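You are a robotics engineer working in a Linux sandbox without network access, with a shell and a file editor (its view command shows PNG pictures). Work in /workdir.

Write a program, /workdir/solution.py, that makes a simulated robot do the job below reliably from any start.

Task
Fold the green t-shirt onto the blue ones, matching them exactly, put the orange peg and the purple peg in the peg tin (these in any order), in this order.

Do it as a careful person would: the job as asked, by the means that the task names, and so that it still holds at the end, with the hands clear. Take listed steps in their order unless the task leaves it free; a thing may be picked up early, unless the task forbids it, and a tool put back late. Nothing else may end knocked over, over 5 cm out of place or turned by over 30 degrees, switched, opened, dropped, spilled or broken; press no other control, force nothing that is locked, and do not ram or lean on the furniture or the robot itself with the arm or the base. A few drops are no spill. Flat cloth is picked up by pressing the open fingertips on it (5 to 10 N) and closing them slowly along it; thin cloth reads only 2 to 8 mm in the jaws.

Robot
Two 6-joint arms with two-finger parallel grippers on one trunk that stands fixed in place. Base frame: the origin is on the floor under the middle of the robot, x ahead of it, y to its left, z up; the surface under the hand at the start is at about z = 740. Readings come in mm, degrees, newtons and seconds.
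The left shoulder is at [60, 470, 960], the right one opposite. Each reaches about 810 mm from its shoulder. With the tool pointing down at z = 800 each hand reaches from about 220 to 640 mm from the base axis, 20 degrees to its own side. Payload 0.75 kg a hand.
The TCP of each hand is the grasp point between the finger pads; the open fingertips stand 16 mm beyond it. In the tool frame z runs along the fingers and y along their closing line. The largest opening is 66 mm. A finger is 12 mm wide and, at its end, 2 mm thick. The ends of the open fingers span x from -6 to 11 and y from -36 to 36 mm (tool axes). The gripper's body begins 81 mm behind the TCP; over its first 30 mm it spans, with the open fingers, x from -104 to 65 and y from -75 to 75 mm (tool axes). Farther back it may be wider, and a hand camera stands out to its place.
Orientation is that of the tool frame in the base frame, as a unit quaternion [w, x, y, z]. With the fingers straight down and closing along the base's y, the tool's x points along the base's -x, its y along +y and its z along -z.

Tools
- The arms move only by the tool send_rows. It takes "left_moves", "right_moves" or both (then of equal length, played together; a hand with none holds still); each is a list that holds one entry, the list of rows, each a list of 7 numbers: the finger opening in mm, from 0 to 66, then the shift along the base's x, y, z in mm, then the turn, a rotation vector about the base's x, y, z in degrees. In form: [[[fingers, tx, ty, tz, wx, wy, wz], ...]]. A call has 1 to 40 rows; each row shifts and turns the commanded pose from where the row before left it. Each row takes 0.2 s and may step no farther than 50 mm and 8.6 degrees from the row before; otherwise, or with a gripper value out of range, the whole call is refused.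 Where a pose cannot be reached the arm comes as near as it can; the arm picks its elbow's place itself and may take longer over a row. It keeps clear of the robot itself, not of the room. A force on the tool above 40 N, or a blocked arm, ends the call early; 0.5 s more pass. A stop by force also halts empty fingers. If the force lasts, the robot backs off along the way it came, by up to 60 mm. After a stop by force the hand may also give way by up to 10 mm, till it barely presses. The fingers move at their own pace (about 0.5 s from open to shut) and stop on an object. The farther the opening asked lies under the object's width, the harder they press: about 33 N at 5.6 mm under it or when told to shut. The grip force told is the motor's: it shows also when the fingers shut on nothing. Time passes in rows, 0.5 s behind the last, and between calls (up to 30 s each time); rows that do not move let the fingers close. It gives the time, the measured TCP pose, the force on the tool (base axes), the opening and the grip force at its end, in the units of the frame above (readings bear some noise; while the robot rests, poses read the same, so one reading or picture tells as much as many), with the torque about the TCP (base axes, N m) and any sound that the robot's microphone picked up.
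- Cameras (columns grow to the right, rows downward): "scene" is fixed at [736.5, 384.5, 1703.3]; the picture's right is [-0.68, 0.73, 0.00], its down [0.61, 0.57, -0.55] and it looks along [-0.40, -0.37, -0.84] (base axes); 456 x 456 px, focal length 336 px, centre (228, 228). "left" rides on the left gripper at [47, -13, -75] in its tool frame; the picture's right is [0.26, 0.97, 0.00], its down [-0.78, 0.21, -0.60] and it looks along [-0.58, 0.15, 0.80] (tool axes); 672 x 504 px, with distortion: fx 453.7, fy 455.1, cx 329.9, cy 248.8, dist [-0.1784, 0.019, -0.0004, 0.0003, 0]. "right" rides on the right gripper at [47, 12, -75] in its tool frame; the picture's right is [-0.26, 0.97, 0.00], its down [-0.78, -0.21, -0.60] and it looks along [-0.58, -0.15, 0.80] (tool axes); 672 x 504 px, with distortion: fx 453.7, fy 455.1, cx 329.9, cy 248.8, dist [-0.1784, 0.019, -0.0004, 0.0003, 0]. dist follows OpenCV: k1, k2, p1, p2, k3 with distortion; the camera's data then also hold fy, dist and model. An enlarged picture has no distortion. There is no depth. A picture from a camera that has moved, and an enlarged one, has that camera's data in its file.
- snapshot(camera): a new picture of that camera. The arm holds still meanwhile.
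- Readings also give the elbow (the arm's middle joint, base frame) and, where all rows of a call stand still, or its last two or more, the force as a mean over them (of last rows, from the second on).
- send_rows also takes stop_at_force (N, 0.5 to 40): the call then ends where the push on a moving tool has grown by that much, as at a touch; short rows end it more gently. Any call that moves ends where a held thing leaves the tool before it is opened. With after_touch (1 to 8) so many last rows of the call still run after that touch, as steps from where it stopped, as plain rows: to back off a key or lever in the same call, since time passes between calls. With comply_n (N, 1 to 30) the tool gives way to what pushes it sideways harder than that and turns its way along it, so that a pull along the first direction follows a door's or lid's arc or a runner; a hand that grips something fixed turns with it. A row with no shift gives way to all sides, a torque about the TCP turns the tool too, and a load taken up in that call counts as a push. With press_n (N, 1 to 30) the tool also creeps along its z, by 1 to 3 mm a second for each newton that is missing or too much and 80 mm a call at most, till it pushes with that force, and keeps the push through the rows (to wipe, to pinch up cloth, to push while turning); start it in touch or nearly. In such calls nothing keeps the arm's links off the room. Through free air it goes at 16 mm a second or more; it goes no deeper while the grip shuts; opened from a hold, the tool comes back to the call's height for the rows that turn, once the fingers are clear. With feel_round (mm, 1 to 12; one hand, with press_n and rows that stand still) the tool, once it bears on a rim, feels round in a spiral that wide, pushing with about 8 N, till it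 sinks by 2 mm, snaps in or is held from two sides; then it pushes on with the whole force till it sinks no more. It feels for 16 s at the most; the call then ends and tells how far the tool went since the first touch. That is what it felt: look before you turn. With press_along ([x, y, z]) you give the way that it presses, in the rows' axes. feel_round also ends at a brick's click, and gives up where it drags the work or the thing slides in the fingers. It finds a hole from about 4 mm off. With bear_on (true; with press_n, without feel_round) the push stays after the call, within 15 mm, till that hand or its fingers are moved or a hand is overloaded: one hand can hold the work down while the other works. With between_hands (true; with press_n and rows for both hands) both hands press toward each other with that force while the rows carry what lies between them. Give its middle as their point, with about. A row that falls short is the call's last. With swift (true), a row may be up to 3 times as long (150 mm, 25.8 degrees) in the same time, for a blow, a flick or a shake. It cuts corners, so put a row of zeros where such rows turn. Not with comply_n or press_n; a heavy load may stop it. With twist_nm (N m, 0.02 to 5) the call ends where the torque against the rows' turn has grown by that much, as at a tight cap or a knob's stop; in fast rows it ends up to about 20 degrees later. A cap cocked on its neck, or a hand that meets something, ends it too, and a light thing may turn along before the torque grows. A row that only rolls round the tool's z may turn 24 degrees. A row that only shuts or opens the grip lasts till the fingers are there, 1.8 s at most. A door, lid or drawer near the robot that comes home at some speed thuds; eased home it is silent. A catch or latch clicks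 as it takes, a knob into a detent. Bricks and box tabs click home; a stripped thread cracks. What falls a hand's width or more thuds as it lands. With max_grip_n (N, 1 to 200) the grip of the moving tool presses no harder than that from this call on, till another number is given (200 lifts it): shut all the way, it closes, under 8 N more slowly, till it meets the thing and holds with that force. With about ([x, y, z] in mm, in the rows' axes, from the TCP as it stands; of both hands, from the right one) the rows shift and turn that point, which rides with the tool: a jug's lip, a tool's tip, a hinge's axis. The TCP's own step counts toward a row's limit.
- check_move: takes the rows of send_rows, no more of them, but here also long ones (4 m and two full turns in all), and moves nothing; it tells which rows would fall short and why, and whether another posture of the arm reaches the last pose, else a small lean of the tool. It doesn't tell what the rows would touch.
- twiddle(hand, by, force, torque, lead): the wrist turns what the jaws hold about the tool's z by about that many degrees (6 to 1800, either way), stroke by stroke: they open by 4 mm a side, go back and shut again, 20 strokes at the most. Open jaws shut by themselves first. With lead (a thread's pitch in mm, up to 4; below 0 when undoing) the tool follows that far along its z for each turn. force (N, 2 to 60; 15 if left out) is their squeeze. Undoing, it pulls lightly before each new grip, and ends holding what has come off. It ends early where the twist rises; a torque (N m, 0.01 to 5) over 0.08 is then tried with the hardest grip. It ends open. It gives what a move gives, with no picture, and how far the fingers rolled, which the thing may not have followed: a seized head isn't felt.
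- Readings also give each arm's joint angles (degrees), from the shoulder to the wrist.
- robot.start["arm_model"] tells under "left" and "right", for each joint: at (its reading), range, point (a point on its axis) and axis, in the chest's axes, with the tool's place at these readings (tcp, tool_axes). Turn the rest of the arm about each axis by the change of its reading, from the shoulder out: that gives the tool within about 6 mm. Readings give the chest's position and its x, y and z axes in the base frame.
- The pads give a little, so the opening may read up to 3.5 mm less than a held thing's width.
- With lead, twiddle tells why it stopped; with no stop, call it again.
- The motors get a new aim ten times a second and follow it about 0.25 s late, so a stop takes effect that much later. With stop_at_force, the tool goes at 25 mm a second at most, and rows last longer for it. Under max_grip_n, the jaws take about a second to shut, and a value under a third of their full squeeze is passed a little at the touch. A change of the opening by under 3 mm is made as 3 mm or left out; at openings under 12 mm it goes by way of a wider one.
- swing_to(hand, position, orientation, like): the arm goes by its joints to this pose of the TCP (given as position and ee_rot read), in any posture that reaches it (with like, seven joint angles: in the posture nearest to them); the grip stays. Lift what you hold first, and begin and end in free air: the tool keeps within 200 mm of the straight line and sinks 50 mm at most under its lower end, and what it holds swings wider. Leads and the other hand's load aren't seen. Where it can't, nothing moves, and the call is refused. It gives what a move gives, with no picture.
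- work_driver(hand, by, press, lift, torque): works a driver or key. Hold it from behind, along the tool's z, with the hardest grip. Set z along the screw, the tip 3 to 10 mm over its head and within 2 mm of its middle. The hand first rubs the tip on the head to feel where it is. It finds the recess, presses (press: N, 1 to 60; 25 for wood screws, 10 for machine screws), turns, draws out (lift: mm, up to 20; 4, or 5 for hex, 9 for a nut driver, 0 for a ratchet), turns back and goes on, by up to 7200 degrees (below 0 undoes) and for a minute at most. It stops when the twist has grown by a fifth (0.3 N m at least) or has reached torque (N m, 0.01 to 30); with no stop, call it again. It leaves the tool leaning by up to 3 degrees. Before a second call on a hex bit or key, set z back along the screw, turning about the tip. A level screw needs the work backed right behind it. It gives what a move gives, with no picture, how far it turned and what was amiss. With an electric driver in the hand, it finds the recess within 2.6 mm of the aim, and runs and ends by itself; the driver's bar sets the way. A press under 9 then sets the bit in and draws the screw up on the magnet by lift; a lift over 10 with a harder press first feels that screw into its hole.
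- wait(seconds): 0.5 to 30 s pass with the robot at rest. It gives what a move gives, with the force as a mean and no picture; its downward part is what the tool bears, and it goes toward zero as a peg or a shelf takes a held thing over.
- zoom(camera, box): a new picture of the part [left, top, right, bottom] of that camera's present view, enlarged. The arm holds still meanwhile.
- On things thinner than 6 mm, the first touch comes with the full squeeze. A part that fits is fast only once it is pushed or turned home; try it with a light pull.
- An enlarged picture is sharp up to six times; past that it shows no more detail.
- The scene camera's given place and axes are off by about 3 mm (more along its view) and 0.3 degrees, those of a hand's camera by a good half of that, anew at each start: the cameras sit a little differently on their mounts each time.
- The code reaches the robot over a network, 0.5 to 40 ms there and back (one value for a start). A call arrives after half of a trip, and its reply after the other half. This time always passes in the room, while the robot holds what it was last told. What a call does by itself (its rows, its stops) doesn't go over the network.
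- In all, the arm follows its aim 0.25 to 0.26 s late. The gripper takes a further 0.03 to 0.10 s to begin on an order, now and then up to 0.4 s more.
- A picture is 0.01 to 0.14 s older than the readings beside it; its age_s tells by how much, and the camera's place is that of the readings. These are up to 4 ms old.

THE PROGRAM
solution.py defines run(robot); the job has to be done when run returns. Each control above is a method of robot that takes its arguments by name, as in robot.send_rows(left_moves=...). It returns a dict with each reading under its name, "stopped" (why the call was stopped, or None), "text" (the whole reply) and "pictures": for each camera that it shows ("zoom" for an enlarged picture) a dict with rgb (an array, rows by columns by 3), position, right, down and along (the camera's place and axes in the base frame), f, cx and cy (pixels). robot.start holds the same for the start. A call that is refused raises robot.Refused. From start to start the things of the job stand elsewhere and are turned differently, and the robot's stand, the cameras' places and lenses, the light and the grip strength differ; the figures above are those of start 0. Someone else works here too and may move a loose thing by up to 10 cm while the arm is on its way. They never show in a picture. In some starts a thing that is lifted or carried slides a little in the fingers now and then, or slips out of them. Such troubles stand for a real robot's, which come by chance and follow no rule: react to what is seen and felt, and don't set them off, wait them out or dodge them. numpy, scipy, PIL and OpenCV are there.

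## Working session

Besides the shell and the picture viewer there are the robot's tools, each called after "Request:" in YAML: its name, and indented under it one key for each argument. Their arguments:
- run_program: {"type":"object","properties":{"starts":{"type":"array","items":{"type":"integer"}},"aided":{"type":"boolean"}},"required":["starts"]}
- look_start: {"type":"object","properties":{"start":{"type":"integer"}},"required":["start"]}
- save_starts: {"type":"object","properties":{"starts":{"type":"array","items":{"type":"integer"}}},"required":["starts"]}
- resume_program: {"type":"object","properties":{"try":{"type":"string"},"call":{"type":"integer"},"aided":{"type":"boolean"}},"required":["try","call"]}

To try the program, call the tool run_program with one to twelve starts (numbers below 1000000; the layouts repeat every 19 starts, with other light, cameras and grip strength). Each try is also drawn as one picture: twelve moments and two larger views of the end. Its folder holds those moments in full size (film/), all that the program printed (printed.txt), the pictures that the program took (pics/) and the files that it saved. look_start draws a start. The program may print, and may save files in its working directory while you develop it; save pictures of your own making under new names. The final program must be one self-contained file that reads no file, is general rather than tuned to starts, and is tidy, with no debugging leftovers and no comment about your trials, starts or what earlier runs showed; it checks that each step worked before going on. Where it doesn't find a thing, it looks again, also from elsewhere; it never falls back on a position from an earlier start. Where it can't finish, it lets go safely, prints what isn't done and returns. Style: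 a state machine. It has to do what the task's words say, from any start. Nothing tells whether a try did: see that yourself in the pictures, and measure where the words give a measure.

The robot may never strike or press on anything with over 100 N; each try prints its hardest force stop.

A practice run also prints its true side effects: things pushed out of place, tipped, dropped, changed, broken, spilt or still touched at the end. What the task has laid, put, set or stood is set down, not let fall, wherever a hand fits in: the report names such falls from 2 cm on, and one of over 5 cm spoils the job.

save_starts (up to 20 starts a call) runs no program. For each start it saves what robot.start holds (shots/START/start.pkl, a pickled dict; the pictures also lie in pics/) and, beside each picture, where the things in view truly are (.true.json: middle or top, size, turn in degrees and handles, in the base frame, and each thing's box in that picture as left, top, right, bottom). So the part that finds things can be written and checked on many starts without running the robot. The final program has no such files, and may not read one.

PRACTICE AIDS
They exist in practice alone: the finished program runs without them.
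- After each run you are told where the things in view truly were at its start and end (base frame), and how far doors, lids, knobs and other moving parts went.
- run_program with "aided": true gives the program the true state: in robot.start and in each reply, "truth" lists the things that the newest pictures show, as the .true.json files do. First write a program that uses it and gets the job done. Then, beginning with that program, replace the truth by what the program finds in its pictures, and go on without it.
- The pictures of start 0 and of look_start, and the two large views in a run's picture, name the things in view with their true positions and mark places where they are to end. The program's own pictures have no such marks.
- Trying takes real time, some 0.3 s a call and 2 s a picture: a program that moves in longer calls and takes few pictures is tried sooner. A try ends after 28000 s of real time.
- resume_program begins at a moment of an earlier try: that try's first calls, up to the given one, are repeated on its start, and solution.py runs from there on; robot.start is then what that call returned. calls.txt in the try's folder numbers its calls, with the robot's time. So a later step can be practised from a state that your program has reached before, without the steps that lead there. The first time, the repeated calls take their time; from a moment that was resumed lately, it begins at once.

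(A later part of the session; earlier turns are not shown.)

```bash
cd /workdir; cat dev/p3_move.py; cat dev/hook.py; cat dev/endm.py dev/mk.sh dev/seq.py
```

```text
# ---------------------------------------------------------------- moving

FINGERTIPS = np.array([0.0, 0.0, 16.0])                 # from the TCP, in tool axes
CAMERA = np.array([47.0, 0.0, -75.0])
CLEAR_SIGHT = np.array([-0.36, 0.0, 0.93])              # the camera's line of sight past the fingers
FINGER = np.array([(x, y, z) for xs, ys, z in (((-8, 13), (-2, 5), 18), ((-14, 20), (-2, 20), -15),
                                               ((-36, 30), (-2, 44), -56)) for x in xs for y in ys])
HELD_PEG = np.array([(x, y, z) for x in (-65, 65) for y in (-12, 12) for z in (-2, 22)])
WRIST_BEHIND_TIPS, WRIST_REACH = 216.0, 584.0
JOINTS = [0, 1, 3, 4, 5, 6]                             # those of the seven readings that move
DEAD_BAND = np.array([0.2, 1.25, 0.9, 0.1, 0.4, 0.1])   # how far each joint trails its command
HAND_CORNERS = np.array([(x, y, z) for z in (-97, -127) for x, y in
                         ((25, 75), (25, -75), (-25, 75), (-25, -75), (65, 0), (-104, 0))])


@dataclass
class Step:
    """Where a hand's fingertips go next; what is left out stays as it is."""
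    tip: np.ndarray = None
    turn: Rotation = None
    opening: float = None
    rows: int = 1         # at least so many
    stride: float = 35.0  # mm a row at most


class Arm:
    """One arm: its readings, and rows that allow for its soft, sticking joints."""

    def __init__(self, hand, start):
        model, chest = start["arm_model"][hand], np.array(start["chest position"])
        self.hand = hand
        self.zero = np.array(model["at"])[JOINTS]
        self.limits = np.array(model["range"])[JOINTS]
        self.pivots = np.array(model["point"])[JOINTS] + chest
        self.axes = np.array(model["axis"])[JOINTS]
        self.axes /= np.linalg.norm(self.axes, axis=1)[:, None]
        self.tcp = np.array(model["tcp"]) + chest
        self.tool = Rotation.from_matrix(np.array(model["tool_axes"]).T).as_matrix()
        self.shoulder = self.pivots[1]
        self.offsets = np.zeros(6)  # true joint angles less their readings
        self.read(start)
        self.opening = float(np.clip(self.width, 0, 66))
        self.start_afresh()

    def read(self, reply):
        w, x, y, z = reply[self.hand + "_ee_rot"]
        turn = Rotation.from_quat([x, y, z, w])
        tip = np.array(reply[self.hand + "_position"]) + turn.apply(FINGERTIPS)
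        self.joints = self.offsets + self.solve(tip, turn, np.array(reply[self.hand + "_joint angles"])[JOINTS])
        self.tip, self.turn = self.pose(self.joints)
        self.width = reply[self.hand + "_width"]
        self.push = reply[self.hand + "_wrist_force"][2]

    def start_afresh(self):
        """Take the measured pose for the commanded one, as the robot does after a stop."""
        self.aim, self.aim_turn, self.aim_joints = self.tip.copy(), self.turn, self.joints.copy()
        self.sent, axes, _ = self.forward(self.joints - self.offsets)
        self.sent_turn = Rotation.from_matrix(axes)
        self.slack, self.bias, self.behind = np.zeros(6), np.zeros(6), False

    def allow_for(self, offsets):
        change, self.offsets = offsets - self.offsets, offsets
        self.joints, self.aim_joints = self.joints + change, self.aim_joints + change
        self.tip, self.turn = self.pose(self.joints)
        self.aim, self.aim_turn = self.pose(self.aim_joints)

    def forward(self, joints):
        """The TCP, the tool's axes and the Jacobian at these joint angles."""
        turn, shift, axes, pivots = np.eye(3), np.zeros(3), [], []
        own_turns = Rotation.from_rotvec(self.axes * np.radians(joints - self.zero)[:, None])
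        for axis, pivot, own in zip(self.axes, self.pivots, own_turns.as_matrix()):
            axes.append(turn @ axis)
            pivots.append(turn @ pivot + shift)
            shift, turn = shift + turn @ (pivot - own @ pivot), turn @ own
        tcp, axes = turn @ self.tcp + shift, np.array(axes)
        return tcp, turn @ self.tool, np.vstack([np.cross(axes, tcp - pivots).T, 200 * axes.T])

    def pose(self, joints):
        tcp, axes, _ = self.forward(joints)
        return tcp + axes @ FINGERTIPS, Rotation.from_matrix(axes)

    def camera_error(self, eye, readings, offsets):
        """The shift and turn from where the hand's camera is read to be to where it is."""
        (read_tip, read_turn), (tip, turn) = self.pose(readings), self.pose(readings + offsets)
        turn = turn * read_turn.inv()
        return tip + turn.apply(eye - read_tip) - eye, turn

    def solve(self, tip, turn, joints):
        """Joint angles for a pose of the fingertips, found from these on."""
        goal, goal_axes = tip - turn.apply(FINGERTIPS), turn.as_matrix()
        for _ in range(30):
            tcp, axes, jacobian = self.forward(joints)
            miss = np.r_[goal - tcp, 200 * Rotation.from_matrix(goal_axes @ axes.T).as_rotvec()]
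            if np.linalg.norm(miss) < 0.1:
                break
            step = np.degrees(np.linalg.solve(jacobian.T @ jacobian + 25 * np.eye(6),
                                              jacobian.T @ miss))
            joints = joints + step * min(1, 15 / np.abs(step).max())
            joints = np.clip(joints, self.limits[:, 0] + 3, self.limits[:, 1] - 3)
        return joints

    def holds(self, thinnest, thickest=30.0):
        return self.opening == 0 and thinnest < self.width < thickest

    def heading(self, tip):
        return bearing(tip - self.shoulder)

    def within_reach(self, tip, turn):
        """The pose, leaned away from the shoulder as far as it takes to reach tip, or nearly."""
        heading = self.heading(tip)
        for effort in range(80):
            near, leaned = tip - max(effort - 54, 0) * way(heading), tilt(min(effort, 54), heading) * turn
            wrist = near - leaned.apply([0, 0, WRIST_BEHIND_TIPS])
            if np.linalg.norm(wrist - self.shoulder) <= WRIST_REACH:
                return near, leaned
        raise Trouble(f"the {self.hand} hand cannot reach {np.round(tip)}")

    def give(self):
        """By how many mm a newton of downward push bends the arm at its aim."""
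        return (np.linalg.norm((self.aim - self.shoulder)[:2]) / 550) ** 3

    def row(self, tip, turn, opening):
        """The row that takes the fingertips on to this pose."""
        joints = self.solve(*self.within_reach(tip, turn), self.aim_joints)
        self.slack = np.clip(self.slack + (joints - self.aim_joints) / 0.4, -1, 1)
        self.aim, self.aim_turn, self.aim_joints, self.opening = tip, turn, joints, opening
        tcp, axes, _ = self.forward(joints - self.offsets + DEAD_BAND * self.slack + self.bias)
        shift = tcp - self.sent
        twist = (Rotation.from_matrix(axes) * self.sent_turn.inv()).as_rotvec(degrees=True)
        excess = max(np.linalg.norm(shift) / 49.5, np.linalg.norm(twist) / 8.5, 1)
        shift, twist, self.behind = shift / excess, twist / excess, excess > 1
        self.sent = self.sent + shift
        self.sent_turn = Rotation.from_rotvec(twist, degrees=True) * self.sent_turn
        return [float(value) for value in (opening, *shift, *twist)]

    def rows_needed(self, step):
        far = 0 if step.tip is None else np.linalg.norm(step.tip - self.aim)
        angle = 0 if step.turn is None else np.degrees((step.turn * self.aim_turn.inv()).magnitude())
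        return int(np.ceil(max(step.rows, far / step.stride, angle / 7)))

    def rows(self, step, count):
        tip, turn, opening = self.aim, self.aim_turn, self.opening
        shift = np.zeros(3) if step.tip is None else step.tip - tip
        twist = np.zeros(3) if step.turn is None else (step.turn * turn.inv()).as_rotvec()
        widening = 0 if step.opening is None else step.opening - opening
        return [self.row(tip + t * shift, Rotation.from_rotvec(t * twist) * turn, opening + t * widening)
                for t in np.arange(1, count + 1) / count]

    def note_press(self):
        """A press has moved the command: it now lies below the touch by the arm's give."""
        sunk = UP * (self.tip[2] - max(self.push - 3, 0) * self.give() - self.aim[2])
        self.aim, self.sent = self.aim + sunk, self.sent + sunk
        self.aim_joints = self.solve(*self.within_reach(self.aim, self.aim_turn), self.aim_joints)

    def hides(self, tip, eye, points):
        """The share of the points that the arm would hide from eye, pointing down at tip."""
        out, wrist = way(self.heading(tip)), tip + WRIST_BEHIND_TIPS * UP
        span = wrist - self.shoulder
        apart = np.linalg.norm(span)
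        rise = (UP * (span @ out) - out * span[2]) / apart
        elbow = self.shoulder + span / 2 + rise * np.sqrt(max(303 ** 2 - apart ** 2 / 4, 0))
        parts = [(p, 60) for a, b in ((self.shoulder, elbow), (elbow, wrist))
                 for p in np.linspace(a, b, 7)]
        parts += [(tip + 35 * UP, 50), (tip + 120 * UP, 95), (tip + 125 * UP + 80 * out, 55)]
        rays = (points - eye) / np.linalg.norm(points - eye, axis=1)[:, None]
        return np.any([np.linalg.norm(np.cross(rays, p - eye), axis=1) < r for p, r in parts], 0).mean()


def clears_body(tip, turn):
    """Whether the gripper keeps off the robot's trunk in this pose."""
    corners = tip + turn.apply(HAND_CORNERS)
    return not np.any((corners[:, 0] < BODY_FRONT + 18) & (corners[:, 2] < BODY_HEIGHTS[1] + 18))


class Rig:
    """Both arms and the cameras."""

    def __init__(self, robot):
        self.robot = robot
        self.scene = robot.start["pictures"]["scene"]
        self.scene_error = np.zeros(3), Rotation.identity()
        self.arm = {hand: Arm(hand, robot.start) for hand in SIDE}

    def play(self, paths, settle=False, press=None):
        """Play a list of steps for each hand.

        With settle, the miss at the end, in free air, is allowed for in later moves.
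        With press, the tool keeps pushing down with that many newtons.
        """
        arms = [self.arm[hand] for hand in paths]
        rows = {arm.hand: [] for arm in arms}
        for steps in zip_longest(*paths.values(), fillvalue=Step()):
            count = max(arm.rows_needed(step) for arm, step in zip(arms, steps))
            for arm, step in zip(arms, steps):
                rows[arm.hand] += arm.rows(step, count)
        while any(arm.behind for arm in arms):
            for arm in arms:
                rows[arm.hand] += arm.rows(Step(), 1)
        options = {"press_n": press, "press_along": [0, 0, -1]} if press else {}
        for first in range(0, len(rows[arms[0].hand]), 40):
            moves = {hand + "_moves": [own[first:first + 40]] for hand, own in rows.items()}
            reply = self.robot.send_rows(**moves, **options)
            for arm in self.arm.values():
                arm.read(reply)
            if reply["stopped"]:
                for arm in arms:
                    arm.start_afresh()
                raise Stopped(reply["stopped"])
        for arm in arms:
            if press:
                arm.note_press()
            elif settle and np.abs(arm.aim_joints - arm.joints).max() < 4:
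                arm.bias += 0.7 * np.clip(arm.aim_joints - arm.joints, -2, 2)

    def move(self, hand, *steps, **options):
        self.play({hand: steps}, **options)

    def route(self, hand, tip, turn, opening=None, height=110.0):
        """Steps that go over everything on the table to a pose in free air."""
        arm = self.arm[hand]
        level = max(TABLE + height, min(arm.aim[2], tip[2]))
        steps = []
        if np.linalg.norm((tip - arm.aim)[:2]) > 60:
            if arm.aim[2] < level - 5:
                steps.append(Step(np.r_[arm.aim[:2], level]))
            over = np.r_[tip[:2], max(level, tip[2])]
            steps += self.swing(arm, steps[0].tip if steps else arm.aim, over, turn)
        return steps + [Step(tip, turn, opening, rows=2, stride=25)]

    def travel(self, hand, *pose, **options):
        self.play({hand: self.route(hand, *pose, **options)}, settle=True)

    @staticmethod
    def swing(arm, start, end, turn):
        """Steps along a line that turn the wrist the way its range allows."""
        def split(rotation):
            along = rotation.apply([0, 0, 1])
            lean = tilt(np.degrees(np.arccos(min(-along[2], 1))), bearing(along))
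            return lean.as_rotvec(), bearing((lean.inv() * rotation).apply([-1, 0, 0]))

        (lean0, yaw0), (lean1, yaw1) = split(arm.aim_turn), split(turn)
        rolled = arm.heading(start) + SIDE[arm.hand] * arm.aim_joints[-1]
        yaw0 = rolled + wrap(yaw0 - rolled)
        yaw1 = arm.heading(end) + wrap(yaw1 - arm.heading(end))
        count = 1 + int(abs(yaw1 - yaw0) // 60)
        return [Step(start + t * (end - start), Rotation.from_rotvec(lean0 + t * (lean1 - lean0))
                     * fingers_down(yaw0 + t * (yaw1 - yaw0)), stride=45)
                for t in np.arange(1, count + 1) / count]

    def park(self, region):
        """Raise the hands to their own sides, where they hide least of a region."""
        points = np.array([spot(x, y, 10) for x in np.linspace(*region[:2], 9)
                           for y in np.linspace(*region[2:], 9)])
        routes = {}
        for hand, arm in self.arm.items():
            places = [arm.shoulder - 20 * UP + reach * way(SIDE[hand] * angle)
                      for angle in (-45, -20, 0, 20, 45) for reach in (330, 430)]
            place = min(places, key=lambda p: arm.hides(p, self.scene["position"], points)
                        + np.linalg.norm(p - arm.aim) / 50000)
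            if np.linalg.norm(place - arm.aim) > 1:
                routes[hand] = self.route(hand, place, fingers_down(arm.heading(place)))
        if routes:
            self.play(routes, settle=True)

    def scene_view(self, region, height):
        corners = project(self.scene, [spot(x, y, height) for x in region[:2] for y in region[2:]])
        size = np.array(self.scene["rgb"].shape[1::-1])
        low, high = np.clip(corners.min(0), 0, size), np.clip(corners.max(0), 0, size)
        half = np.clip((high - low).max(), 60, size.min()) / 2
        middle = np.clip((low + high) / 2, half, size - half)
        box = [int(edge) for edge in (*(middle - half), *(middle + half))]
        picture = self.robot.zoom(camera="scene", box=box)["pictures"]["zoom"]
        return TopView(corrected(picture, *self.scene_error), region, height)

    def overhead_view(self, hand, frame, height):
        """The view from straight over a thing, through the gap between the open fingers."""
        eye = frame.at(0, 0, height + 400)
        heading = self.arm[hand].heading(eye)
        yaw = heading + np.clip(wrap(frame.yaw + 180 - heading), -168, 168)
        sight = fingers_down(yaw).apply(FINGERTIPS - CAMERA + (0, SIDE[hand] * 12, 0))
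        length = np.linalg.norm(sight)
        turn = fingers_down(yaw, np.degrees(np.arccos(-sight[2] / length)), bearing(-sight))
        self.travel(hand, eye - length * UP, turn, opening=66)
        return self.hand_view(hand, around(eye, 190), height)

    def hand_view(self, hand, region, height):
        """The view from a hand's camera, with the fingers and what they hold blacked out."""
        arm, picture = self.arm[hand], self.robot.snapshot(camera=hand)["pictures"][hand]
        error = arm.camera_error(np.array(picture["position"]), arm.joints - arm.offsets, arm.offsets)
        picture = corrected(picture, *error)
        picture["rgb"] = np.array(picture["rgb"])
        fingers = [(FINGER + (0, arm.width / 2, 0)) * (1, side, 1) for side in (1, -1)]
        for part in fingers if arm.opening else fingers + [HELD_PEG]:
            pixels = project(picture, arm.tip + arm.turn.apply(part - FINGERTIPS))
            cv2.fillConvexPoly(picture["rgb"], cv2.convexHull(np.int32(pixels)), 0)
        return TopView(picture, region, height)

    def calibrate(self, sightings, frame):
        """Find the joints' offsets and the scene camera's error that make all sightings of the
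        open shirt agree, and allow for them from now on. False if they cannot be made to agree."""
        def split(values):
            return (dict(zip(SIDE, values[:12].reshape(2, 6))),
                    (values[12:15], Rotation.from_rotvec(values[15:18], degrees=True)))

        def gaps(values):
            offsets, scene_error = split(values)
            outline = Frame(*values[18:] + (frame.x, frame.y, frame.yaw)).to_base(open_shape())
            for hand, readings, eye, rays in sightings:
                shift, turn = self.arm[hand].camera_error(eye, readings, offsets[hand]) if hand else scene_error
                turned = turn.apply(rays)
                points = eye + shift + turned * (rays[:, 2:] - shift[2]) / turned[:, 2:]
                yield from_polygon(points, outline)[0]

        def misses(values, scale):
            return np.r_[scale * np.arctan(np.concatenate(list(gaps(values))) / scale) / 3, values / usual]

        usual = np.repeat([1.2, 2.5, 1.2, 2.5, 3, 0.25, 10], 3)
        values = np.zeros(len(usual))
        for scale in (30, 4):
            values = least_squares(misses, values, x_scale=usual, max_nfev=15, args=(scale,)).x
        if np.mean([np.mean(np.abs(own) < 4) > 0.7 for own in gaps(values)]) < 0.8:
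            return False
        offsets, self.scene_error = split(values)
        for hand, arm in self.arm.items():
            arm.allow_for(offsets[hand])
        return True



# ======== dev hooks
import os, re, pickle, glob, time, traceback, json
from PIL import Image
np.set_printoptions(precision=0, suppress=True, linewidth=200)
START=int(re.search(r'start(\d+)',os.getcwd()).group(1)); VAR=START//19
LOG=open('log.txt','w'); CLOCK=[0.]; TRUTH={}; NV=[0]; JOB=[None]
def log(*a): LOG.write(f'{CLOCK[0]:6.1f} '+' '.join(map(str,a))+'\n'); LOG.flush()
print=log
class Spy:
    def __init__(s,robot): s.r=robot; s.start=robot.start; s.Refused=robot.Refused; s.n=0; s.take(s.start)
    def take(s,r):
        CLOCK[0]=r.get('clock',CLOCK[0]); s.last=r; seen={}
        for o in r.get('truth') or []:
            if o['name'] not in seen or o.get('centre',[0,0,0])[2]>seen[o['name']].get('centre',[0,0,0])[2]: seen[o['name']]=o
        TRUTH.update(seen); return r
    def __getattr__(s,k):
        f=getattr(s.r,k)
        def g(**kw): s.n+=1; return s.take(f(**kw))
        return g
def wrapf(obj,name,after):
    f=getattr(obj,name) if not isinstance(obj,dict) else obj[name]
    def g(*a,**k):
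        r=f(*a,**k); after(r,*a,**k); return r
    if isinstance(obj,dict): obj[name]=g
    else: setattr(obj,name,g)
import sys
def caller():
    f=sys._getframe(2); out=[]
    while f and len(out)<2:
        if f.f_code.co_name not in ('g','move','play','_play','_move','<lambda>','views','find','<dictcomp>','follow'): out.append(f.f_code.co_name)
        f=f.f_back
    return '<'.join(out)
_play0=Rig.play
def _play(s,paths,**k):
    why=''
    try: _play0(s,paths,**k)
    except Stopped as e: why='STOP '+str(e)[:150]; raise
    finally:
        for h in paths:
            a=s.arm[h]; log(f"  {caller()} {h[0]} tip={a.tip} e={a.tip-a.aim} Fz={a.push:.0f} w={a.width}{' press' if k.get('press') else ''}",why)
    if PEEK and sys._getframe(2).f_code.co_name in PEEK:
        s.robot.zoom(camera='scene',box=[0,100,200,300]); o=TRUTH.get('green t-shirt',{}); log('PEEK',o.get('centre'),tshirt(),tblue())
PEEK=[]; SPLIT=[]
_move0=Rig.move
def _move(s,hand,*steps,**k):
    if SPLIT and sys._getframe(1).f_code.co_name=='stack' and len(steps)>5:
        for st in steps:
            _move0(s,hand,st,**k); p=JOB[0].pile
            px=project(s.scene,p.at(0,60,60)); im=s.robot.zoom(camera='scene',box=[int(px[0]-65),int(px[1]-65),int(px[0]+65),int(px[1]+65)])['pictures']['zoom']['rgb']
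            NV[0]+=1; Image.fromarray(im).save(f'top_{NV[0]:02d}_flip.png'); log('PEEK',tshirt(),tblue())
    else: _move0(s,hand,*steps,**k)
Rig.move=_move
Rig.play=_play
def save(v,name,polys=(),pts=None):
    im=v.rgb.copy()
    for Q in polys: cv2.polylines(im,[np.int32((Q-v.corner)[:,::-1])],True,(255,255,255),1)
    if pts is not None and len(pts): q=np.int32(pts-v.corner); im[q[:,0],q[:,1]]=(255,0,255)
    NV[0]+=1; Image.fromarray(im[::-1,::-1]).save(f'top_{NV[0]:02d}_{name}.png')
def fr(f): return 'None' if f is None else f'({f.x:.0f},{f.y:.0f},{f.yaw:.1f})'
def tshirt():
    o=TRUTH.get('green t-shirt')
    return '' if not o else f"| true c {o['centre'][:2]} hem {o['own_corners'][0]} {o['own_corners'][1]} neck {o['neck']} top {o['top_z']}".replace('.0','')
def tblue():
    o=TRUTH.get('folded blue t-shirt')
    return '' if not o else f"blue {o['centre'][:2]} {o['yaw']}".replace('.0','')
def _solid(r,v,c,solid,yaws=None):
    o=TRUTH.get({'blue':'folded blue t-shirt','red':'peg tin'}.get(c,c+' peg'),{})
    log('SEE',c,'hand' if v.eye[2]<1300 else 'scene',fr(r),'| true',o.get('centre'),o.get('yaw'))
    if c=='blue' and v.eye[2]<1300: pickle.dump(v.__dict__,open('pileview.pkl','wb'))
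    if r is None or v.eye[2]<1300 or c=='blue': save(v,c,[v.silhouette(solid,r)] if r else [])
def _shirt(r,v,stage):
    name=stage.shape.__name__[:-6]
    if r is None: log('SEE',name,None); save(v,name); return
    log('SEE',name,fr(r.frame),r.widths,f'share {r.share:.2f}',tshirt()); save(v,name,[r.outline()])
def _over(r,v,p):
    end=sys._getframe(2).f_code.co_name=='check_stack'; name='end' if end else 'extent'
    log('SEE',name,'' if r is None else f'{r.ravel()} size {r[1]-r[0]}','frame',fr(p),tshirt(),tblue())
    if end: json.dump(dict(truth=TRUTH,pile=(p.x,p.y,p.yaw)),open('end.json','w'))
    pt=v.patches('green',1500)
    if pt: np.save(name+'.npy',v.points(pt[0]))
    save(v,name,[p.to_base(np.array([(114.5,94.5),(114.5,-94.5),(-114.5,-94.5),(-114.5,94.5)]))])
def _again(r,v,t):
    o=TRUTH.get('peg tin',{}); log('SEE tin again',fr(r),'prior',fr(t),'| true',o.get('centre'),o.get('yaw')); save(v,'tin',[v.silhouette(TIN,r or t)],v.rim(v.all_patches('red',120)))
def _shift(r,v,outline): log('SEE shift',r); save(v,'shift',[outline+(r[:2] if r is not None else 0)],shirt_rim(v))
def _edge(r,v,edge,inward): log('SEE edge',r); save(v,'shift',[Frame(*(edge+(0 if r is None else r))[:2],inward).to_base([(0,-40),(0,40)])],shirt_rim(v))
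def _pa(r,v,p): log('SEE pile again',fr(r),'prior',fr(p),tblue()); pickle.dump((v.__dict__,enc(p),TRUTH),open(f'endview{NV[0]}.pkl','wb'))
G=globals(); wrapf(G,'see_pile_again',_pa); wrapf(G,'see_edge',_edge); wrapf(G,'see_solid',_solid); wrapf(G,'see_shirt',_shirt); wrapf(G,'see_shift',_shift); wrapf(G,'see_extent',_over); wrapf(G,'see_tin_again',_again)
wrapf(G,'see_in_tin',lambda r,v,t,c:log('IN TIN',c,r,TRUTH.get(c+' peg',{}).get('centre')))
wrapf(Rig,'calibrate',lambda r,s,si,f:log('CAL',r,[len(x[-1]) for x in si],*[np.array2string(a,precision=1) for a in (s.arm['left'].offsets,s.arm['right'].offsets,s.scene_error[0],s.scene_error[1].as_rotvec(degrees=True)*10)]))
STAGES=[OPEN,ONE_SIDE,STRIP,PACKET]
def enc(v):
    if isinstance(v,Frame): return dict(F=(v.x,v.y,v.yaw))
    if isinstance(v,Stage): return dict(G=[x is v for x in STAGES].index(True))
    if isinstance(v,Shirt): return dict(S=enc([v.stage,v.frame,v.widths,v.share]))
    return type(v)(enc(x) for x in v) if isinstance(v,(list,tuple)) else v
def dec(v):
    if isinstance(v,dict): return Frame(*v['F']) if 'F' in v else STAGES[v['G']] if 'G' in v else Shirt(*dec(v['S']))
    return type(v)(dec(x) for x in v) if isinstance(v,(list,tuple)) else v
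def mark(job,state):
    d=dict(clock=CLOCK[0],state=state.name,scene=job.rig.scene,serr=job.rig.scene_error,arms={h:dict(a.__dict__) for h,a in job.rig.arm.items()},
           job={k:enc(v) for k,v in job.__dict__.items() if k!='rig'})
    try:
        if state.name not in('INSPECT','CLEAR_PEGS','CENTRE_SHIRT','CALIBRATE'): pickle.dump(d,open(f'mark_{job.rig.robot.n}.pkl','wb'))
    except Exception as e: log('no mark',e)
    log('STATE',state.name,'call',job.rig.robot.n)
for _s in State:
    if hasattr(Job,_s.name.lower()):
        def _mk(st,f):
            def g(s):
                if st.name in STOP_AT: raise Trouble('dev stop')
                mark(s,st); r=f(s); return JUMP.get(st.name,r)
            return g
        setattr(Job,_s.name.lower(),_mk(_s,getattr(Job,_s.name.lower())))
STOP_AT=[]; JUMP={}; P={}; FIRST=[State.CALIBRATE]
def run(robot):
    spy=Spy(robot)
    try:
        setup(); G.update(P); log(P)
        if spy.start['clock']>0.5:
            d=min((pickle.load(open(f,'rb')) for f in glob.glob(f'/workdir/runs/{RESUME[0]}_start{START}/mark_*.pkl')),key=lambda d:abs(d['clock']-spy.start['clock']))
            job=Job.__new__(Job); job.rig=Rig.__new__(Rig); job.rig.robot=spy; job.rig.scene=d['scene']; job.rig.scene_error=d['serr']; job.rig.arm={}
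            for h,a in d['arms'].items(): job.rig.arm[h]=Arm.__new__(Arm); job.rig.arm[h].__dict__.update(a)
            for k,v in d['job'].items(): setattr(job,k,dec(v))
            FIRST[0]=State[d['state']]; log('resumed',d['clock'],d['state'])
        else: job=Job(spy)
        JOB[0]=job; job.run(FIRST[0]); log('FINISHED')
    except Trouble as t:
        log('TROUBLE',t,job.undone())
        if 'dev stop' not in str(t): job.let_go()
    except Exception: log(traceback.format_exc()[-900:])
RESUME=['*']
"""python3 dev/endm.py RUN : green's outline (hand cam) against the true top blue shirt"""
import re,glob,json,sys,numpy as np,cv2
rows=[]
for d in sorted(glob.glob(f'/workdir/runs/{sys.argv[1]}_*'),key=lambda d:int(d.split('start')[1])):
    try: P=np.load(d+'/end.npy').astype(float); J=json.load(open(d+'/end.json'))
    except Exception: print(d[-4:],'no end'); continue
    T=J['truth']; b=T.get('folded blue t-shirt'); g=T.get('green t-shirt')
    c,yaw=(b['centre'][:2],b['yaw']+90) if b else (J['pile'][:2],J['pile'][2])
    a=np.radians(yaw); Q=(P-c)@np.array([[np.cos(a),np.sin(a)],[-np.sin(a),np.cos(a)]]).T
    def edge(ax,sg,lo,hi):
        o=1-ax; t=np.arange(lo,hi,6); e=[(sg*Q[np.abs(Q[:,o]-k)<3,ax]).max()*sg for k in t]; p=np.polyfit(t,e,1); return np.degrees(p[0])*(1 if ax else -1)
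    m=Q.mean(0); yl,yr,yn=edge(1,1,m[0]-70,m[0]+60),edge(1,-1,m[0]-70,m[0]+60),edge(0,-1,m[1]-55,m[1]+55)
    r=cv2.minAreaRect(np.float32(Q)); ra=(r[2]+45)%90-45
    ov=np.r_[-np.array([114.5,94.5])-Q.min(0),Q.max(0)-(114.5,94.5)]
    print(d.split('start')[1],'over n,r,f,l',np.round(ov).astype(int),'size',np.round(np.ptp(Q,axis=0)).astype(int),'yaw L,R,N,rect',np.round([yl,yr,yn,ra]).astype(int),'fill %.2f'%(len(Q)/r[1][0]/r[1][1]),'nearx',P[:,0].min(),
      *(['dc',np.int32(np.subtract(g['centre'][:2],c)),'top',g['top_z'],'pile err',np.round(np.subtract(J['pile'],(*c,yaw)))] if g else []))
    rows.append(np.r_[ov,yl,yr,yn,ra])
print('mean',np.round(np.mean(rows,0),1),'sd',np.round(np.std(rows,0),1))
cd /workdir; cat dev/p1_base.py dev/p2_see.py dev/p3_move.py dev/p4_job.py > dev/main.py; cat dev/main.py dev/hook.py dev/e.py > solution.py; python3 -m py_compile solution.py; date
"""python3 dev/seq.py RUN starts(comma or -) width name[:index] ...  -> pics/v.png"""
import sys,glob,os,re; sys.path.insert(0,'/workdir/dev')
from view import *
n=sys.argv[1]; runs=sorted(glob.glob(f'/workdir/runs/{n}_*'),key=lambda d:int(re.search(r'start(\d+)',d).group(1)))
if sys.argv[2]!='-': runs=[d for d in runs if re.search(r'start(\d+)',d).group(1) in sys.argv[2].split(',')]
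w,_,cols=sys.argv[3].partition('x'); fs=[]
for d in runs:
    T=sorted(glob.glob(d+'/top_*.png'))
    for a in sys.argv[4:]:
        name,_,i=a.partition(':'); c=[t for t in T if t.endswith('_'+name+'.png')]
        try: im=np.array(Image.open(c[int(i or 0)]).convert('RGB'))
        except IndexError: im=np.zeros((9,10,3),np.uint8)
        if name in('packet','strip','one_side'):
            g=(im[...,1].astype(int)>im[...,0]*1.15)&(im[...,1].astype(int)>im[...,2]*1.15); P=np.argwhere(g)
            if len(P):
                c=np.median(P,0).astype(int); h=170 if name=='packet' else 260; im=np.pad(im,((h,h),(h,h),(0,0)))[c[0]:c[0]+2*h,c[1]:c[1]+2*h]
        im=cv2.resize(im,(int(w),int(w)),interpolation=cv2.INTER_AREA)
        if a==sys.argv[4]: cv2.putText(im,re.search(r'start(\d+)',d).group(1),(3,16),0,.55,(0,0,0),2)
        fs.append(im)
sheet(fs,'/workdir/pics/v.png',w=int(w),n=int(cols or len(sys.argv)-4))
```

```bash
cd /workdir; python3 dev/seq.py 037 - 266x6 extent:-1 end:0; grep -l -E "TROUBLE|STOP|Traceback" runs/037_*/log.txt; for d in runs/037_*; do echo $d $(grep -c STATE $d/log.txt) $(grep -c "STATE STACK" $d/log.txt) $(grep -c "STATE FOLD_HEM" $d/log.txt) $(grep -c "STATE BRING" $d/log.txt) $(tail -1 $d/log.txt); done; ls runs/037_start519 | head -80
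```

```text
runs/037_start513 27 1 1 2 323.7 FINISHED
runs/037_start514 27 1 1 2 321.4 FINISHED
runs/037_start515 27 1 1 2 293.8 FINISHED
runs/037_start516 31 1 1 2 343.9 FINISHED
runs/037_start519 36 2 1 3 449.6 FINISHED
runs/037_start521 32 2 1 3 362.4 FINISHED
runs/037_start524 31 1 1 2 358.8 FINISHED
runs/037_start525 33 1 1 2 389.3 FINISHED
runs/037_start526 33 1 1 3 381.1 FINISHED
runs/037_start529 29 1 1 2 324.8 FINISHED
runs/037_start530 27 1 1 2 321.2 FINISHED
runs/037_start531 31 1 1 2 354.4 FINISHED
calls.txt
end.json
end.npy
endview28.pkl
extent.npy
film
film.png
log.txt
mark_117.pkl
mark_125.pkl
mark_131.pkl
mark_140.pkl
mark_146.pkl
mark_155.pkl
mark_157.pkl
mark_173.pkl
mark_176.pkl
mark_192.pkl
mark_194.pkl
mark_209.pkl
mark_211.pkl
mark_229.pkl
mark_231.pkl
mark_247.pkl
mark_249.pkl
mark_77.pkl
mark_87.pkl
mark_97.pkl
pics
pileview.pkl
printed.txt
solution.py
top_01_open.png
top_02_open.png
top_03_orange.png
top_04_open.png
top_05_purple.png
top_06_open.png
top_07_open.png
top_08_shift.png
top_09_one_side.png
top_10_shift.png
top_11_strip.png
top_12_shift.png
top_13_shift.png
top_14_packet.png
top_15_strip.png
top_16_blue.png
top_17_packet.png
top_18_blue.png
top_19_blue.png
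top_20_packet.png
top_21_extent.png
top_22_shift.png
top_23_packet.png
top_24_blue.png
top_25_blue.png
top_26_packet.png
top_27_extent.png
top_28_shift.png
top_29_end.png
top_30_orange.png
top_31_orange.png
top_32_tin.png
top_33_tin.png
top_34_purple.png
top_35_purple.png
top_36_tin.png
top_37_purple.png
top_38_tin.png
top_39_tin.png
```

View /workdir/pics/v.png

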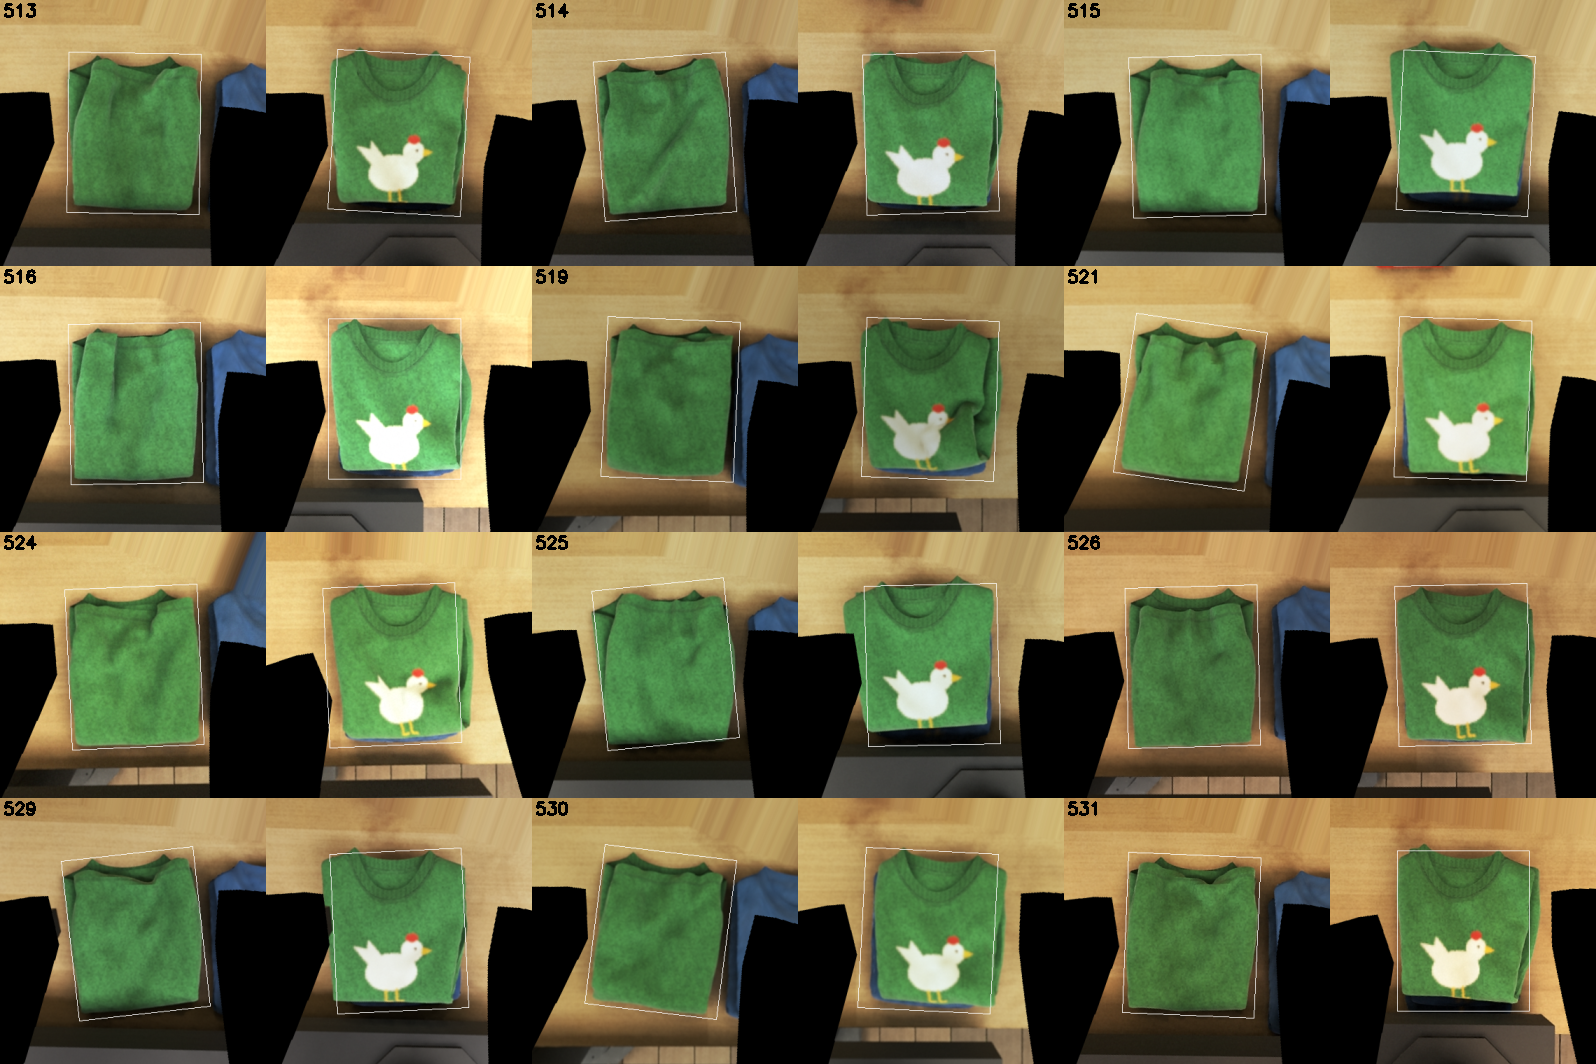

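```bash
cd /workdir; for s in 519 525 515; do echo == $s; sed -n '/STATE BRING_ALONG/,/STATE FETCH_PEG/p' runs/037_start$s/log.txt | cut -c1-260 | grep -v "park<" ; done | head -190
```

```text
== 519
 186.0 STATE BRING_ALONGSIDE call 117
 186.0 SEE blue scene (344,-565,-1.1) | true [345.0, -565.0, 771.0] -92.0
 189.1   travel<bring_alongside r tip=[540.   3. 804.] e=[-2. -1. -6.] Fz=0 w=65.9 
 190.5   touch_down<bring_alongside r tip=[538.   1. 754.] e=[-4. -2. -5.] Fz=5 w=65.9 
 192.0   touch_down<bring_alongside r tip=[539.   2. 753.] e=[-3. -1. 10.] Fz=8 w=65.9 press 
 199.2   bring_alongside<run r tip=[ 353. -364.  748.] e=[11.  8.  1.] Fz=12 w=65.9 press 
 200.5   bring_alongside<run r tip=[ 357. -362.  816.] e=[ 5.  2. -4.] Fz=-4 w=65.9 
 200.5 STATE INSPECT call 123
 202.4 SEE packet (358,-369,-2.1) [93.] share 0.93 | true c [350, -371] hem [457, -407, 754] [442, -315, 764] neck [457, -369, 742] top 783
 202.4 STATE BRING_ALONGSIDE call 125
 202.4 SEE blue scene (344,-564,-2.6) | true [345.0, -565.0, 771.0] -92.0
 210.3   travel<overhead_view r tip=[ 337. -564. 1065.] e=[-6.  1. -2.] Fz=1 w=65.9 
 210.3 SEE blue hand (345,-563,-1.5) | true [345.0, -565.0, 771.0] -92.0
 223.4   travel<overhead_view r tip=[ 359. -370. 1056.] e=[ 1. -2. -1.] Fz=-3 w=65.9 
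 223.4 SEE packet (359,-375,1.6) [95.] share 1.00 | true c [350, -371] hem [457, -407, 754] [442, -315, 764] neck [457, -369, 742] top 783
 223.4 SEE extent [-110.  -86.  103.   89.] size [213. 176.] frame (359,-375,1.6) | true c [350, -371] hem [457, -407, 754] [442, -315, 764] neck [457, -369, 742] top 783 blue [345, -565] -92
 223.4 STATE STACK call 131
 230.0   travel<pinch r tip=[ 379. -289.  837.] e=[ 6.  6. -6.] Fz=1 w=65.9 
 230.9   pinch<stack r tip=[ 372. -296.  814.] e=[-1. -1. -4.] Fz=3 w=65.9 
 230.9 SEE edge [-0.  1. -0.]
 232.5   touch_down<pinch r tip=[ 373. -297.  762.] e=[-1. -2. -3.] Fz=3 w=65.9 
 234.0   touch_down<pinch r tip=[ 373. -296.  760.] e=[-0. -2.  2.] Fz=12 w=64.8 press 
 235.8   pinch<stack r tip=[ 381. -319.  747.] e=[7. 3. 5.] Fz=11 w=6.2 
 242.9   pinch<stack r tip=[ 382. -273.  842.] e=[2. 2. 5.] Fz=-2 w=25.3 
 242.9 STATE INSPECT call 138
 245.7 SEE packet (362,-371,-4.4) [90.] share 0.90 | true c [353, -375] hem [459, -416, 754] [450, -322, 761] neck [460, -379, 742] top 782
 245.7 STATE BRING_ALONGSIDE call 140
 245.7 SEE blue scene (344,-566,-2.4) | true [345.0, -565.0, 771.0] -92.0
 254.9   travel<overhead_view r tip=[ 340. -567. 1071.] e=[-3. -1.  4.] Fz=-3 w=65.9 
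 254.9 SEE blue hand (345,-563,-2.1) | true [345.0, -565.0, 771.0] -92.0
 267.6   travel<overhead_view r tip=[ 361. -371. 1055.] e=[-1. -1. -2.] Fz=-1 w=65.9 
 267.6 SEE packet (362,-379,-2.4) [94.] share 0.99 | true c [353, -375] hem [459, -416, 754] [450, -322, 761] neck [460, -379, 742] top 782
 267.6 SEE extent [-110.  -87.  102.   88.] size [212. 175.] frame (362,-379,-2.4) | true c [353, -375] hem [459, -416, 754] [450, -322, 761] neck [460, -379, 742] top 782 blue [345, -565] -92
 267.6 STATE STACK call 146
 274.2   travel<pinch r tip=[ 387. -299.  839.] e=[ 5.  6. -4.] Fz=2 w=65.9 
 275.2   pinch<stack r tip=[ 380. -307.  815.] e=[-2. -3. -4.] Fz=2 w=65.9 
 275.2 SEE edge [-0. -3.  0.]
 276.8   touch_down<pinch r tip=[ 382. -309.  763.] e=[-0. -1. -2.] Fz=2 w=65.9 
 278.3   touch_down<pinch r tip=[ 382. -309.  760.] e=[ 0. -1.  2.] Fz=12 w=65.0 press 
 280.0   pinch<stack r tip=[ 385. -332.  747.] e=[4. 3. 4.] Fz=10 w=6.7 
 286.4   stack<run r tip=[ 361. -627.  836.] e=[ 1. -2.  4.] Fz=1 w=6.2 
 287.3   stack<run r tip=[ 360. -638.  809.] e=[ 1. -1.  1.] Fz=2 w=6.2 
 289.8   stack<run r tip=[ 353. -697.  922.] e=[-1.  1.  2.] Fz=-3 w=24.3 
 289.8 STATE CHECK_STACK call 155
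 296.4   travel<overhead_view r tip=[ 336. -559. 1098.] e=[-9.  4.  6.] Fz=-4 w=65.9 
 296.4 SEE pile again (345,-562,-2.1) prior (345,-563,-2.1) blue [345, -565] -92
 296.4 SEE end [-101. -102.  111.  101.] size [212. 202.] frame (345,-562,-2.1) | true c [342, -562] hem [460, -523, 793] [423, -652, 789] neck [447, -553, 791] top 842 blue [345, -565] -92
 296.4 STATE FETCH_PEG call 157
== 525
 162.3 STATE BRING_ALONGSIDE call 109
 162.3 SEE blue scene (294,-384,1.1) | true [295.0, -390.0, 771.0] -89.0
 165.2   travel<bring_alongside r tip=[540.  21. 805.] e=[ 1.  0. -5.] Fz=2 w=66.0 
 166.5   touch_down<bring_alongside r tip=[538.  19. 753.] e=[-2. -2. -6.] Fz=6 w=66.0 
 168.1   touch_down<bring_alongside r tip=[539.  21. 753.] e=[-0.  0. 11.] Fz=8 w=66.0 press 
 173.6   bring_alongside<run r tip=[ 309. -174.  748.] e=[11. 14.  2.] Fz=11 w=66.0 press 
 175.0   bring_alongside<run r tip=[ 314. -170.  813.] e=[ 6.  4. -7.] Fz=-3 w=66.0 
 175.0 STATE INSPECT call 115
 178.1 SEE packet (307,-174,1.0) [93.] share 1.00 | true c [298, -177] hem [392, -236, 761] [395, -134, 762] neck [401, -167, 742] top 779
 178.1 STATE BRING_ALONGSIDE call 117
 181.3 SEE blue scene (293,-384,1.3) | true [295.0, -390.0, 771.0] -89.0
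 186.8   travel<overhead_view r tip=[ 284. -392. 1061.] e=[-9. -8. -6.] Fz=3 w=66.0 
 186.8 SEE blue hand (293,-386,1.4) | true [295.0, -390.0, 771.0] -89.0
 189.0   travel<overhead_view r tip=[ 307. -169. 1054.] e=[-0.  5. -3.] Fz=-2 w=66.0 
 189.0 SEE packet (308,-175,5.6) [103.] share 0.93 | true c [298, -177] hem [392, -236, 761] [395, -134, 762] neck [401, -167, 742] top 779
 189.0 SEE extent [-117. -100.  104.   97.] size [221. 197.] frame (308,-175,5.6) | true c [298, -177] hem [392, -236, 761] [395, -134, 762] neck [401, -167, 742] top 779 blue [295, -390] -89
 189.0 STATE STACK call 123
 195.6   travel<pinch r tip=[310. -82. 839.] e=[ 1.  6. -5.] Fz=1 w=66.0 
 196.6   pinch<stack r tip=[308. -87. 817.] e=[-1.  1. -2.] Fz=0 w=66.0 
 196.6 SEE edge [-0.  0. -0.]
 198.3   touch_down<pinch r tip=[308. -89. 763.] e=[-1. -2. -3.] Fz=2 w=66.0 
 199.8   touch_down<pinch r tip=[308. -88. 760.] e=[-1. -1.  4.] Fz=10 w=64.2 press 
 201.6   pinch<stack r tip=[ 314. -111.  747.] e=[2. 4. 6.] Fz=3 w=7.2 
 208.3   stack<run r tip=[ 326. -448.  832.] e=[12.  0. -0.] Fz=1 w=6.2 
 209.2   stack<run r tip=[ 323. -462.  809.] e=[8. 0. 1.] Fz=1 w=6.2 
 216.4   stack<run r tip=[ 312. -522.  921.] e=[-2.  2.  2.] Fz=-3 w=24.4 
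 216.4 STATE CHECK_STACK call 132
 224.1   travel<overhead_view r tip=[ 284. -397. 1088.] e=[ -9. -11.  -4.] Fz=-3 w=66.0 
 224.1 SEE pile again (293,-388,1.4) prior (293,-386,1.4) blue [295, -390] -89
 224.1 SEE end [-95. -89. 121. 124.] size [216. 213.] frame (293,-388,1.4) | true c [304, -375] hem [390, -309, 786] [400, -407, 791] neck [402, -373, 793] top 822 blue [295, -390] -89
 224.1 STATE FETCH_PEG call 134
== 515
 116.7 STATE BRING_ALONGSIDE call 74
 116.7 SEE blue scene (287,-417,-1.6) | true [295.0, -422.0, 771.0] -92.0
 119.7   travel<bring_alongside r tip=[543.  26. 807.] e=[ 1.  3. -3.] Fz=2 w=66.0 
 121.0   touch_down<bring_alongside r tip=[538.  21. 752.] e=[-4. -3. -7.] Fz=4 w=66.0 
 122.5   touch_down<bring_alongside r tip=[540.  23. 750.] e=[-2. -0. 12.] Fz=9 w=66.0 press 
 128.7   bring_alongside<run r tip=[ 307. -210.  746.] e=[ 9. 12.  2.] Fz=10 w=66.0 press 
 130.0   bring_alongside<run r tip=[ 313. -208.  812.] e=[ 6.  2. -8.] Fz=-3 w=66.0 
 130.0 STATE INSPECT call 80
 133.2 SEE packet (308,-208,-0.4) [89.] share 1.00 | true c [302, -211] hem [396, -270, 760] [395, -171, 762] neck [411, -208, 742] top 778
 133.2 STATE BRING_ALONGSIDE call 82
 136.4 SEE blue scene (286,-416,-2.3) | true [295.0, -422.0, 771.0] -92.0
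 141.9   travel<overhead_view r tip=[ 276. -425. 1066.] e=[-10.  -9.  -1.] Fz=2 w=66.0 
 141.9 SEE blue hand (288,-418,-2.8) | true [295.0, -422.0, 771.0] -92.0
 144.1   travel<overhead_view r tip=[ 310. -206. 1055.] e=[ 2.  2. -1.] Fz=-2 w=66.0 
 144.1 SEE packet (303,-208,1.6) [94.] share 1.00 | true c [302, -211] hem [396, -270, 760] [395, -171, 762] neck [411, -208, 742] top 778
 144.1 SEE extent [-111.  -93.  107.   92.] size [218. 186.] frame (303,-208,1.6) | true c [302, -211] hem [396, -270, 760] [395, -171, 762] neck [411, -208, 742] top 778 blue [295, -422] -92
 144.1 STATE STACK call 88
 150.8   travel<pinch r tip=[ 320. -125.  836.] e=[ 3.  5. -7.] Fz=1 w=66.0 
 151.7   pinch<stack r tip=[ 318. -130.  814.] e=[ 1.  0. -5.] Fz=1 w=66.0 
 151.7 SEE edge [-0.  4. -0.]
 153.3   touch_down<pinch r tip=[ 321. -122.  767.] e=[4. 5. 1.] Fz=2 w=66.0 
 154.8   touch_down<pinch r tip=[ 321. -121.  758.] e=[4. 6. 3.] Fz=10 w=64.5 press 
 156.6   pinch<stack r tip=[ 321. -146.  745.] e=[3. 8. 6.] Fz=7 w=6.8 
 163.1   stack<run r tip=[ 323. -486.  830.] e=[10. -3. -2.] Fz=0 w=6.0 
 164.1   stack<run r tip=[ 324. -501.  804.] e=[12. -5. -4.] Fz=2 w=6.0 
 166.6   stack<run r tip=[ 309. -560.  920.] e=[ 3. -3.  0.] Fz=-2 w=24.0 
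 166.6 STATE CHECK_STACK call 97
 174.2   travel<overhead_view r tip=[ 281. -422. 1090.] e=[-7. -4. -2.] Fz=-2 w=66.0 
 174.2 SEE pile again (288,-422,-2.8) prior (288,-418,-2.8) blue [296, -427] -95
 174.2 SEE end [-91. -91. 127. 111.] size [218. 203.] frame (288,-422,-2.8) | true c [309, -416] hem [402, -355, 785] [398, -472, 787] neck [413, -416, 789] top 818 blue [296, -427] -95
 174.2 STATE FETCH_PEG call 99
```

```bash
cd /workdir; python3 dev/seq.py 037 515,519,525,531 400x4 extent:0 extent:-1 end:0 strip:0; ls runs/037_start519/film; cat dev/view.py
```

```text
00_0s.png
01_27s.png
02_46s.png
03_72s.png
04_98s.png
05_129s.png
06_154s.png
07_199s.png
08_255s.png
09_323s.png
10_380s.png
11_450s.png
import numpy as np, cv2, json, glob, sys, pickle
from PIL import Image
def load(f):
    p=json.load(open(f.replace('.png','.json')))
    p={k:(np.array(v) if isinstance(v,list) else v) for k,v in p.items()}
    p['rgb']=np.array(Image.open(f).convert('RGB')); return p
def proj(p,X):
    d=np.asarray(X,float)-p['position']
    z=d@p['along']; x=d@p['right']/z; y=d@p['down']/z
    if p.get('dist') is not None:
        k1,k2,p1,p2,k3=p['dist']; r2=x*x+y*y; g=1+k1*r2+k2*r2**2+k3*r2**3
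        x,y=x*g+2*p1*x*y+p2*(r2+2*x*x),y*g+p1*(r2+2*y*y)+2*p2*x*y
    return np.stack([p['cx']+p['f']*x,p['cy']+p.get('fy',p['f'])*y],-1)
def ray(p,uv,z):
    d=p['along']+p['right']*(uv[0]-p['cx'])/p['f']+p['down']*(uv[1]-p['cy'])/p.get('fy',p['f'])
    return p['position']+d*(z-p['position'][2])/d[2]
def top(p,x0,x1,y0,y1,z=743,s=1.5,grid=50):
    xs=np.arange(x1,x0,-1/s); ys=np.arange(y1,y0,-1/s)
    X=np.stack(np.meshgrid(xs,ys,indexing='ij'),-1); X=np.concatenate([X,np.full(X.shape[:2]+(1,),z)],-1)
    uv=(proj(p,X)-0.5).astype(np.float32)
    im=cv2.remap(p['rgb'],uv[...,0],uv[...,1],cv2.INTER_CUBIC)
    if grid:
        for x in range(int(np.ceil(x0/grid))*grid,int(x1),grid):
            r=int((x1-x)*s); im[r,::4]=255; cv2.putText(im,str(x),(0,r),0,0.4,(0,0,0),1)
        for y in range(int(np.ceil(y0/grid))*grid,int(y1),grid):
            c=min(int((y1-y)*s),im.shape[1]-1); im[::4,c]=255; cv2.putText(im,str(y),(c,12),0,0.4,(0,0,0),1)
    return im
def sheet(fs,out='pics/v.png',w=450,n=4):
    ims=[Image.open(f).convert('RGB') if isinstance(f,str) else Image.fromarray(f) for f in fs]
    ims=[i.resize((w,int(i.height*w/i.width)),Image.LANCZOS) for i in ims]
    h=max(i.height for i in ims); n=min(n,len(ims))
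    W=Image.new('RGB',(w*n,h*((len(ims)+n-1)//n)))
    for j,i in enumerate(ims): W.paste(i,(w*(j%n),h*(j//n)))
    W.save(out)
```

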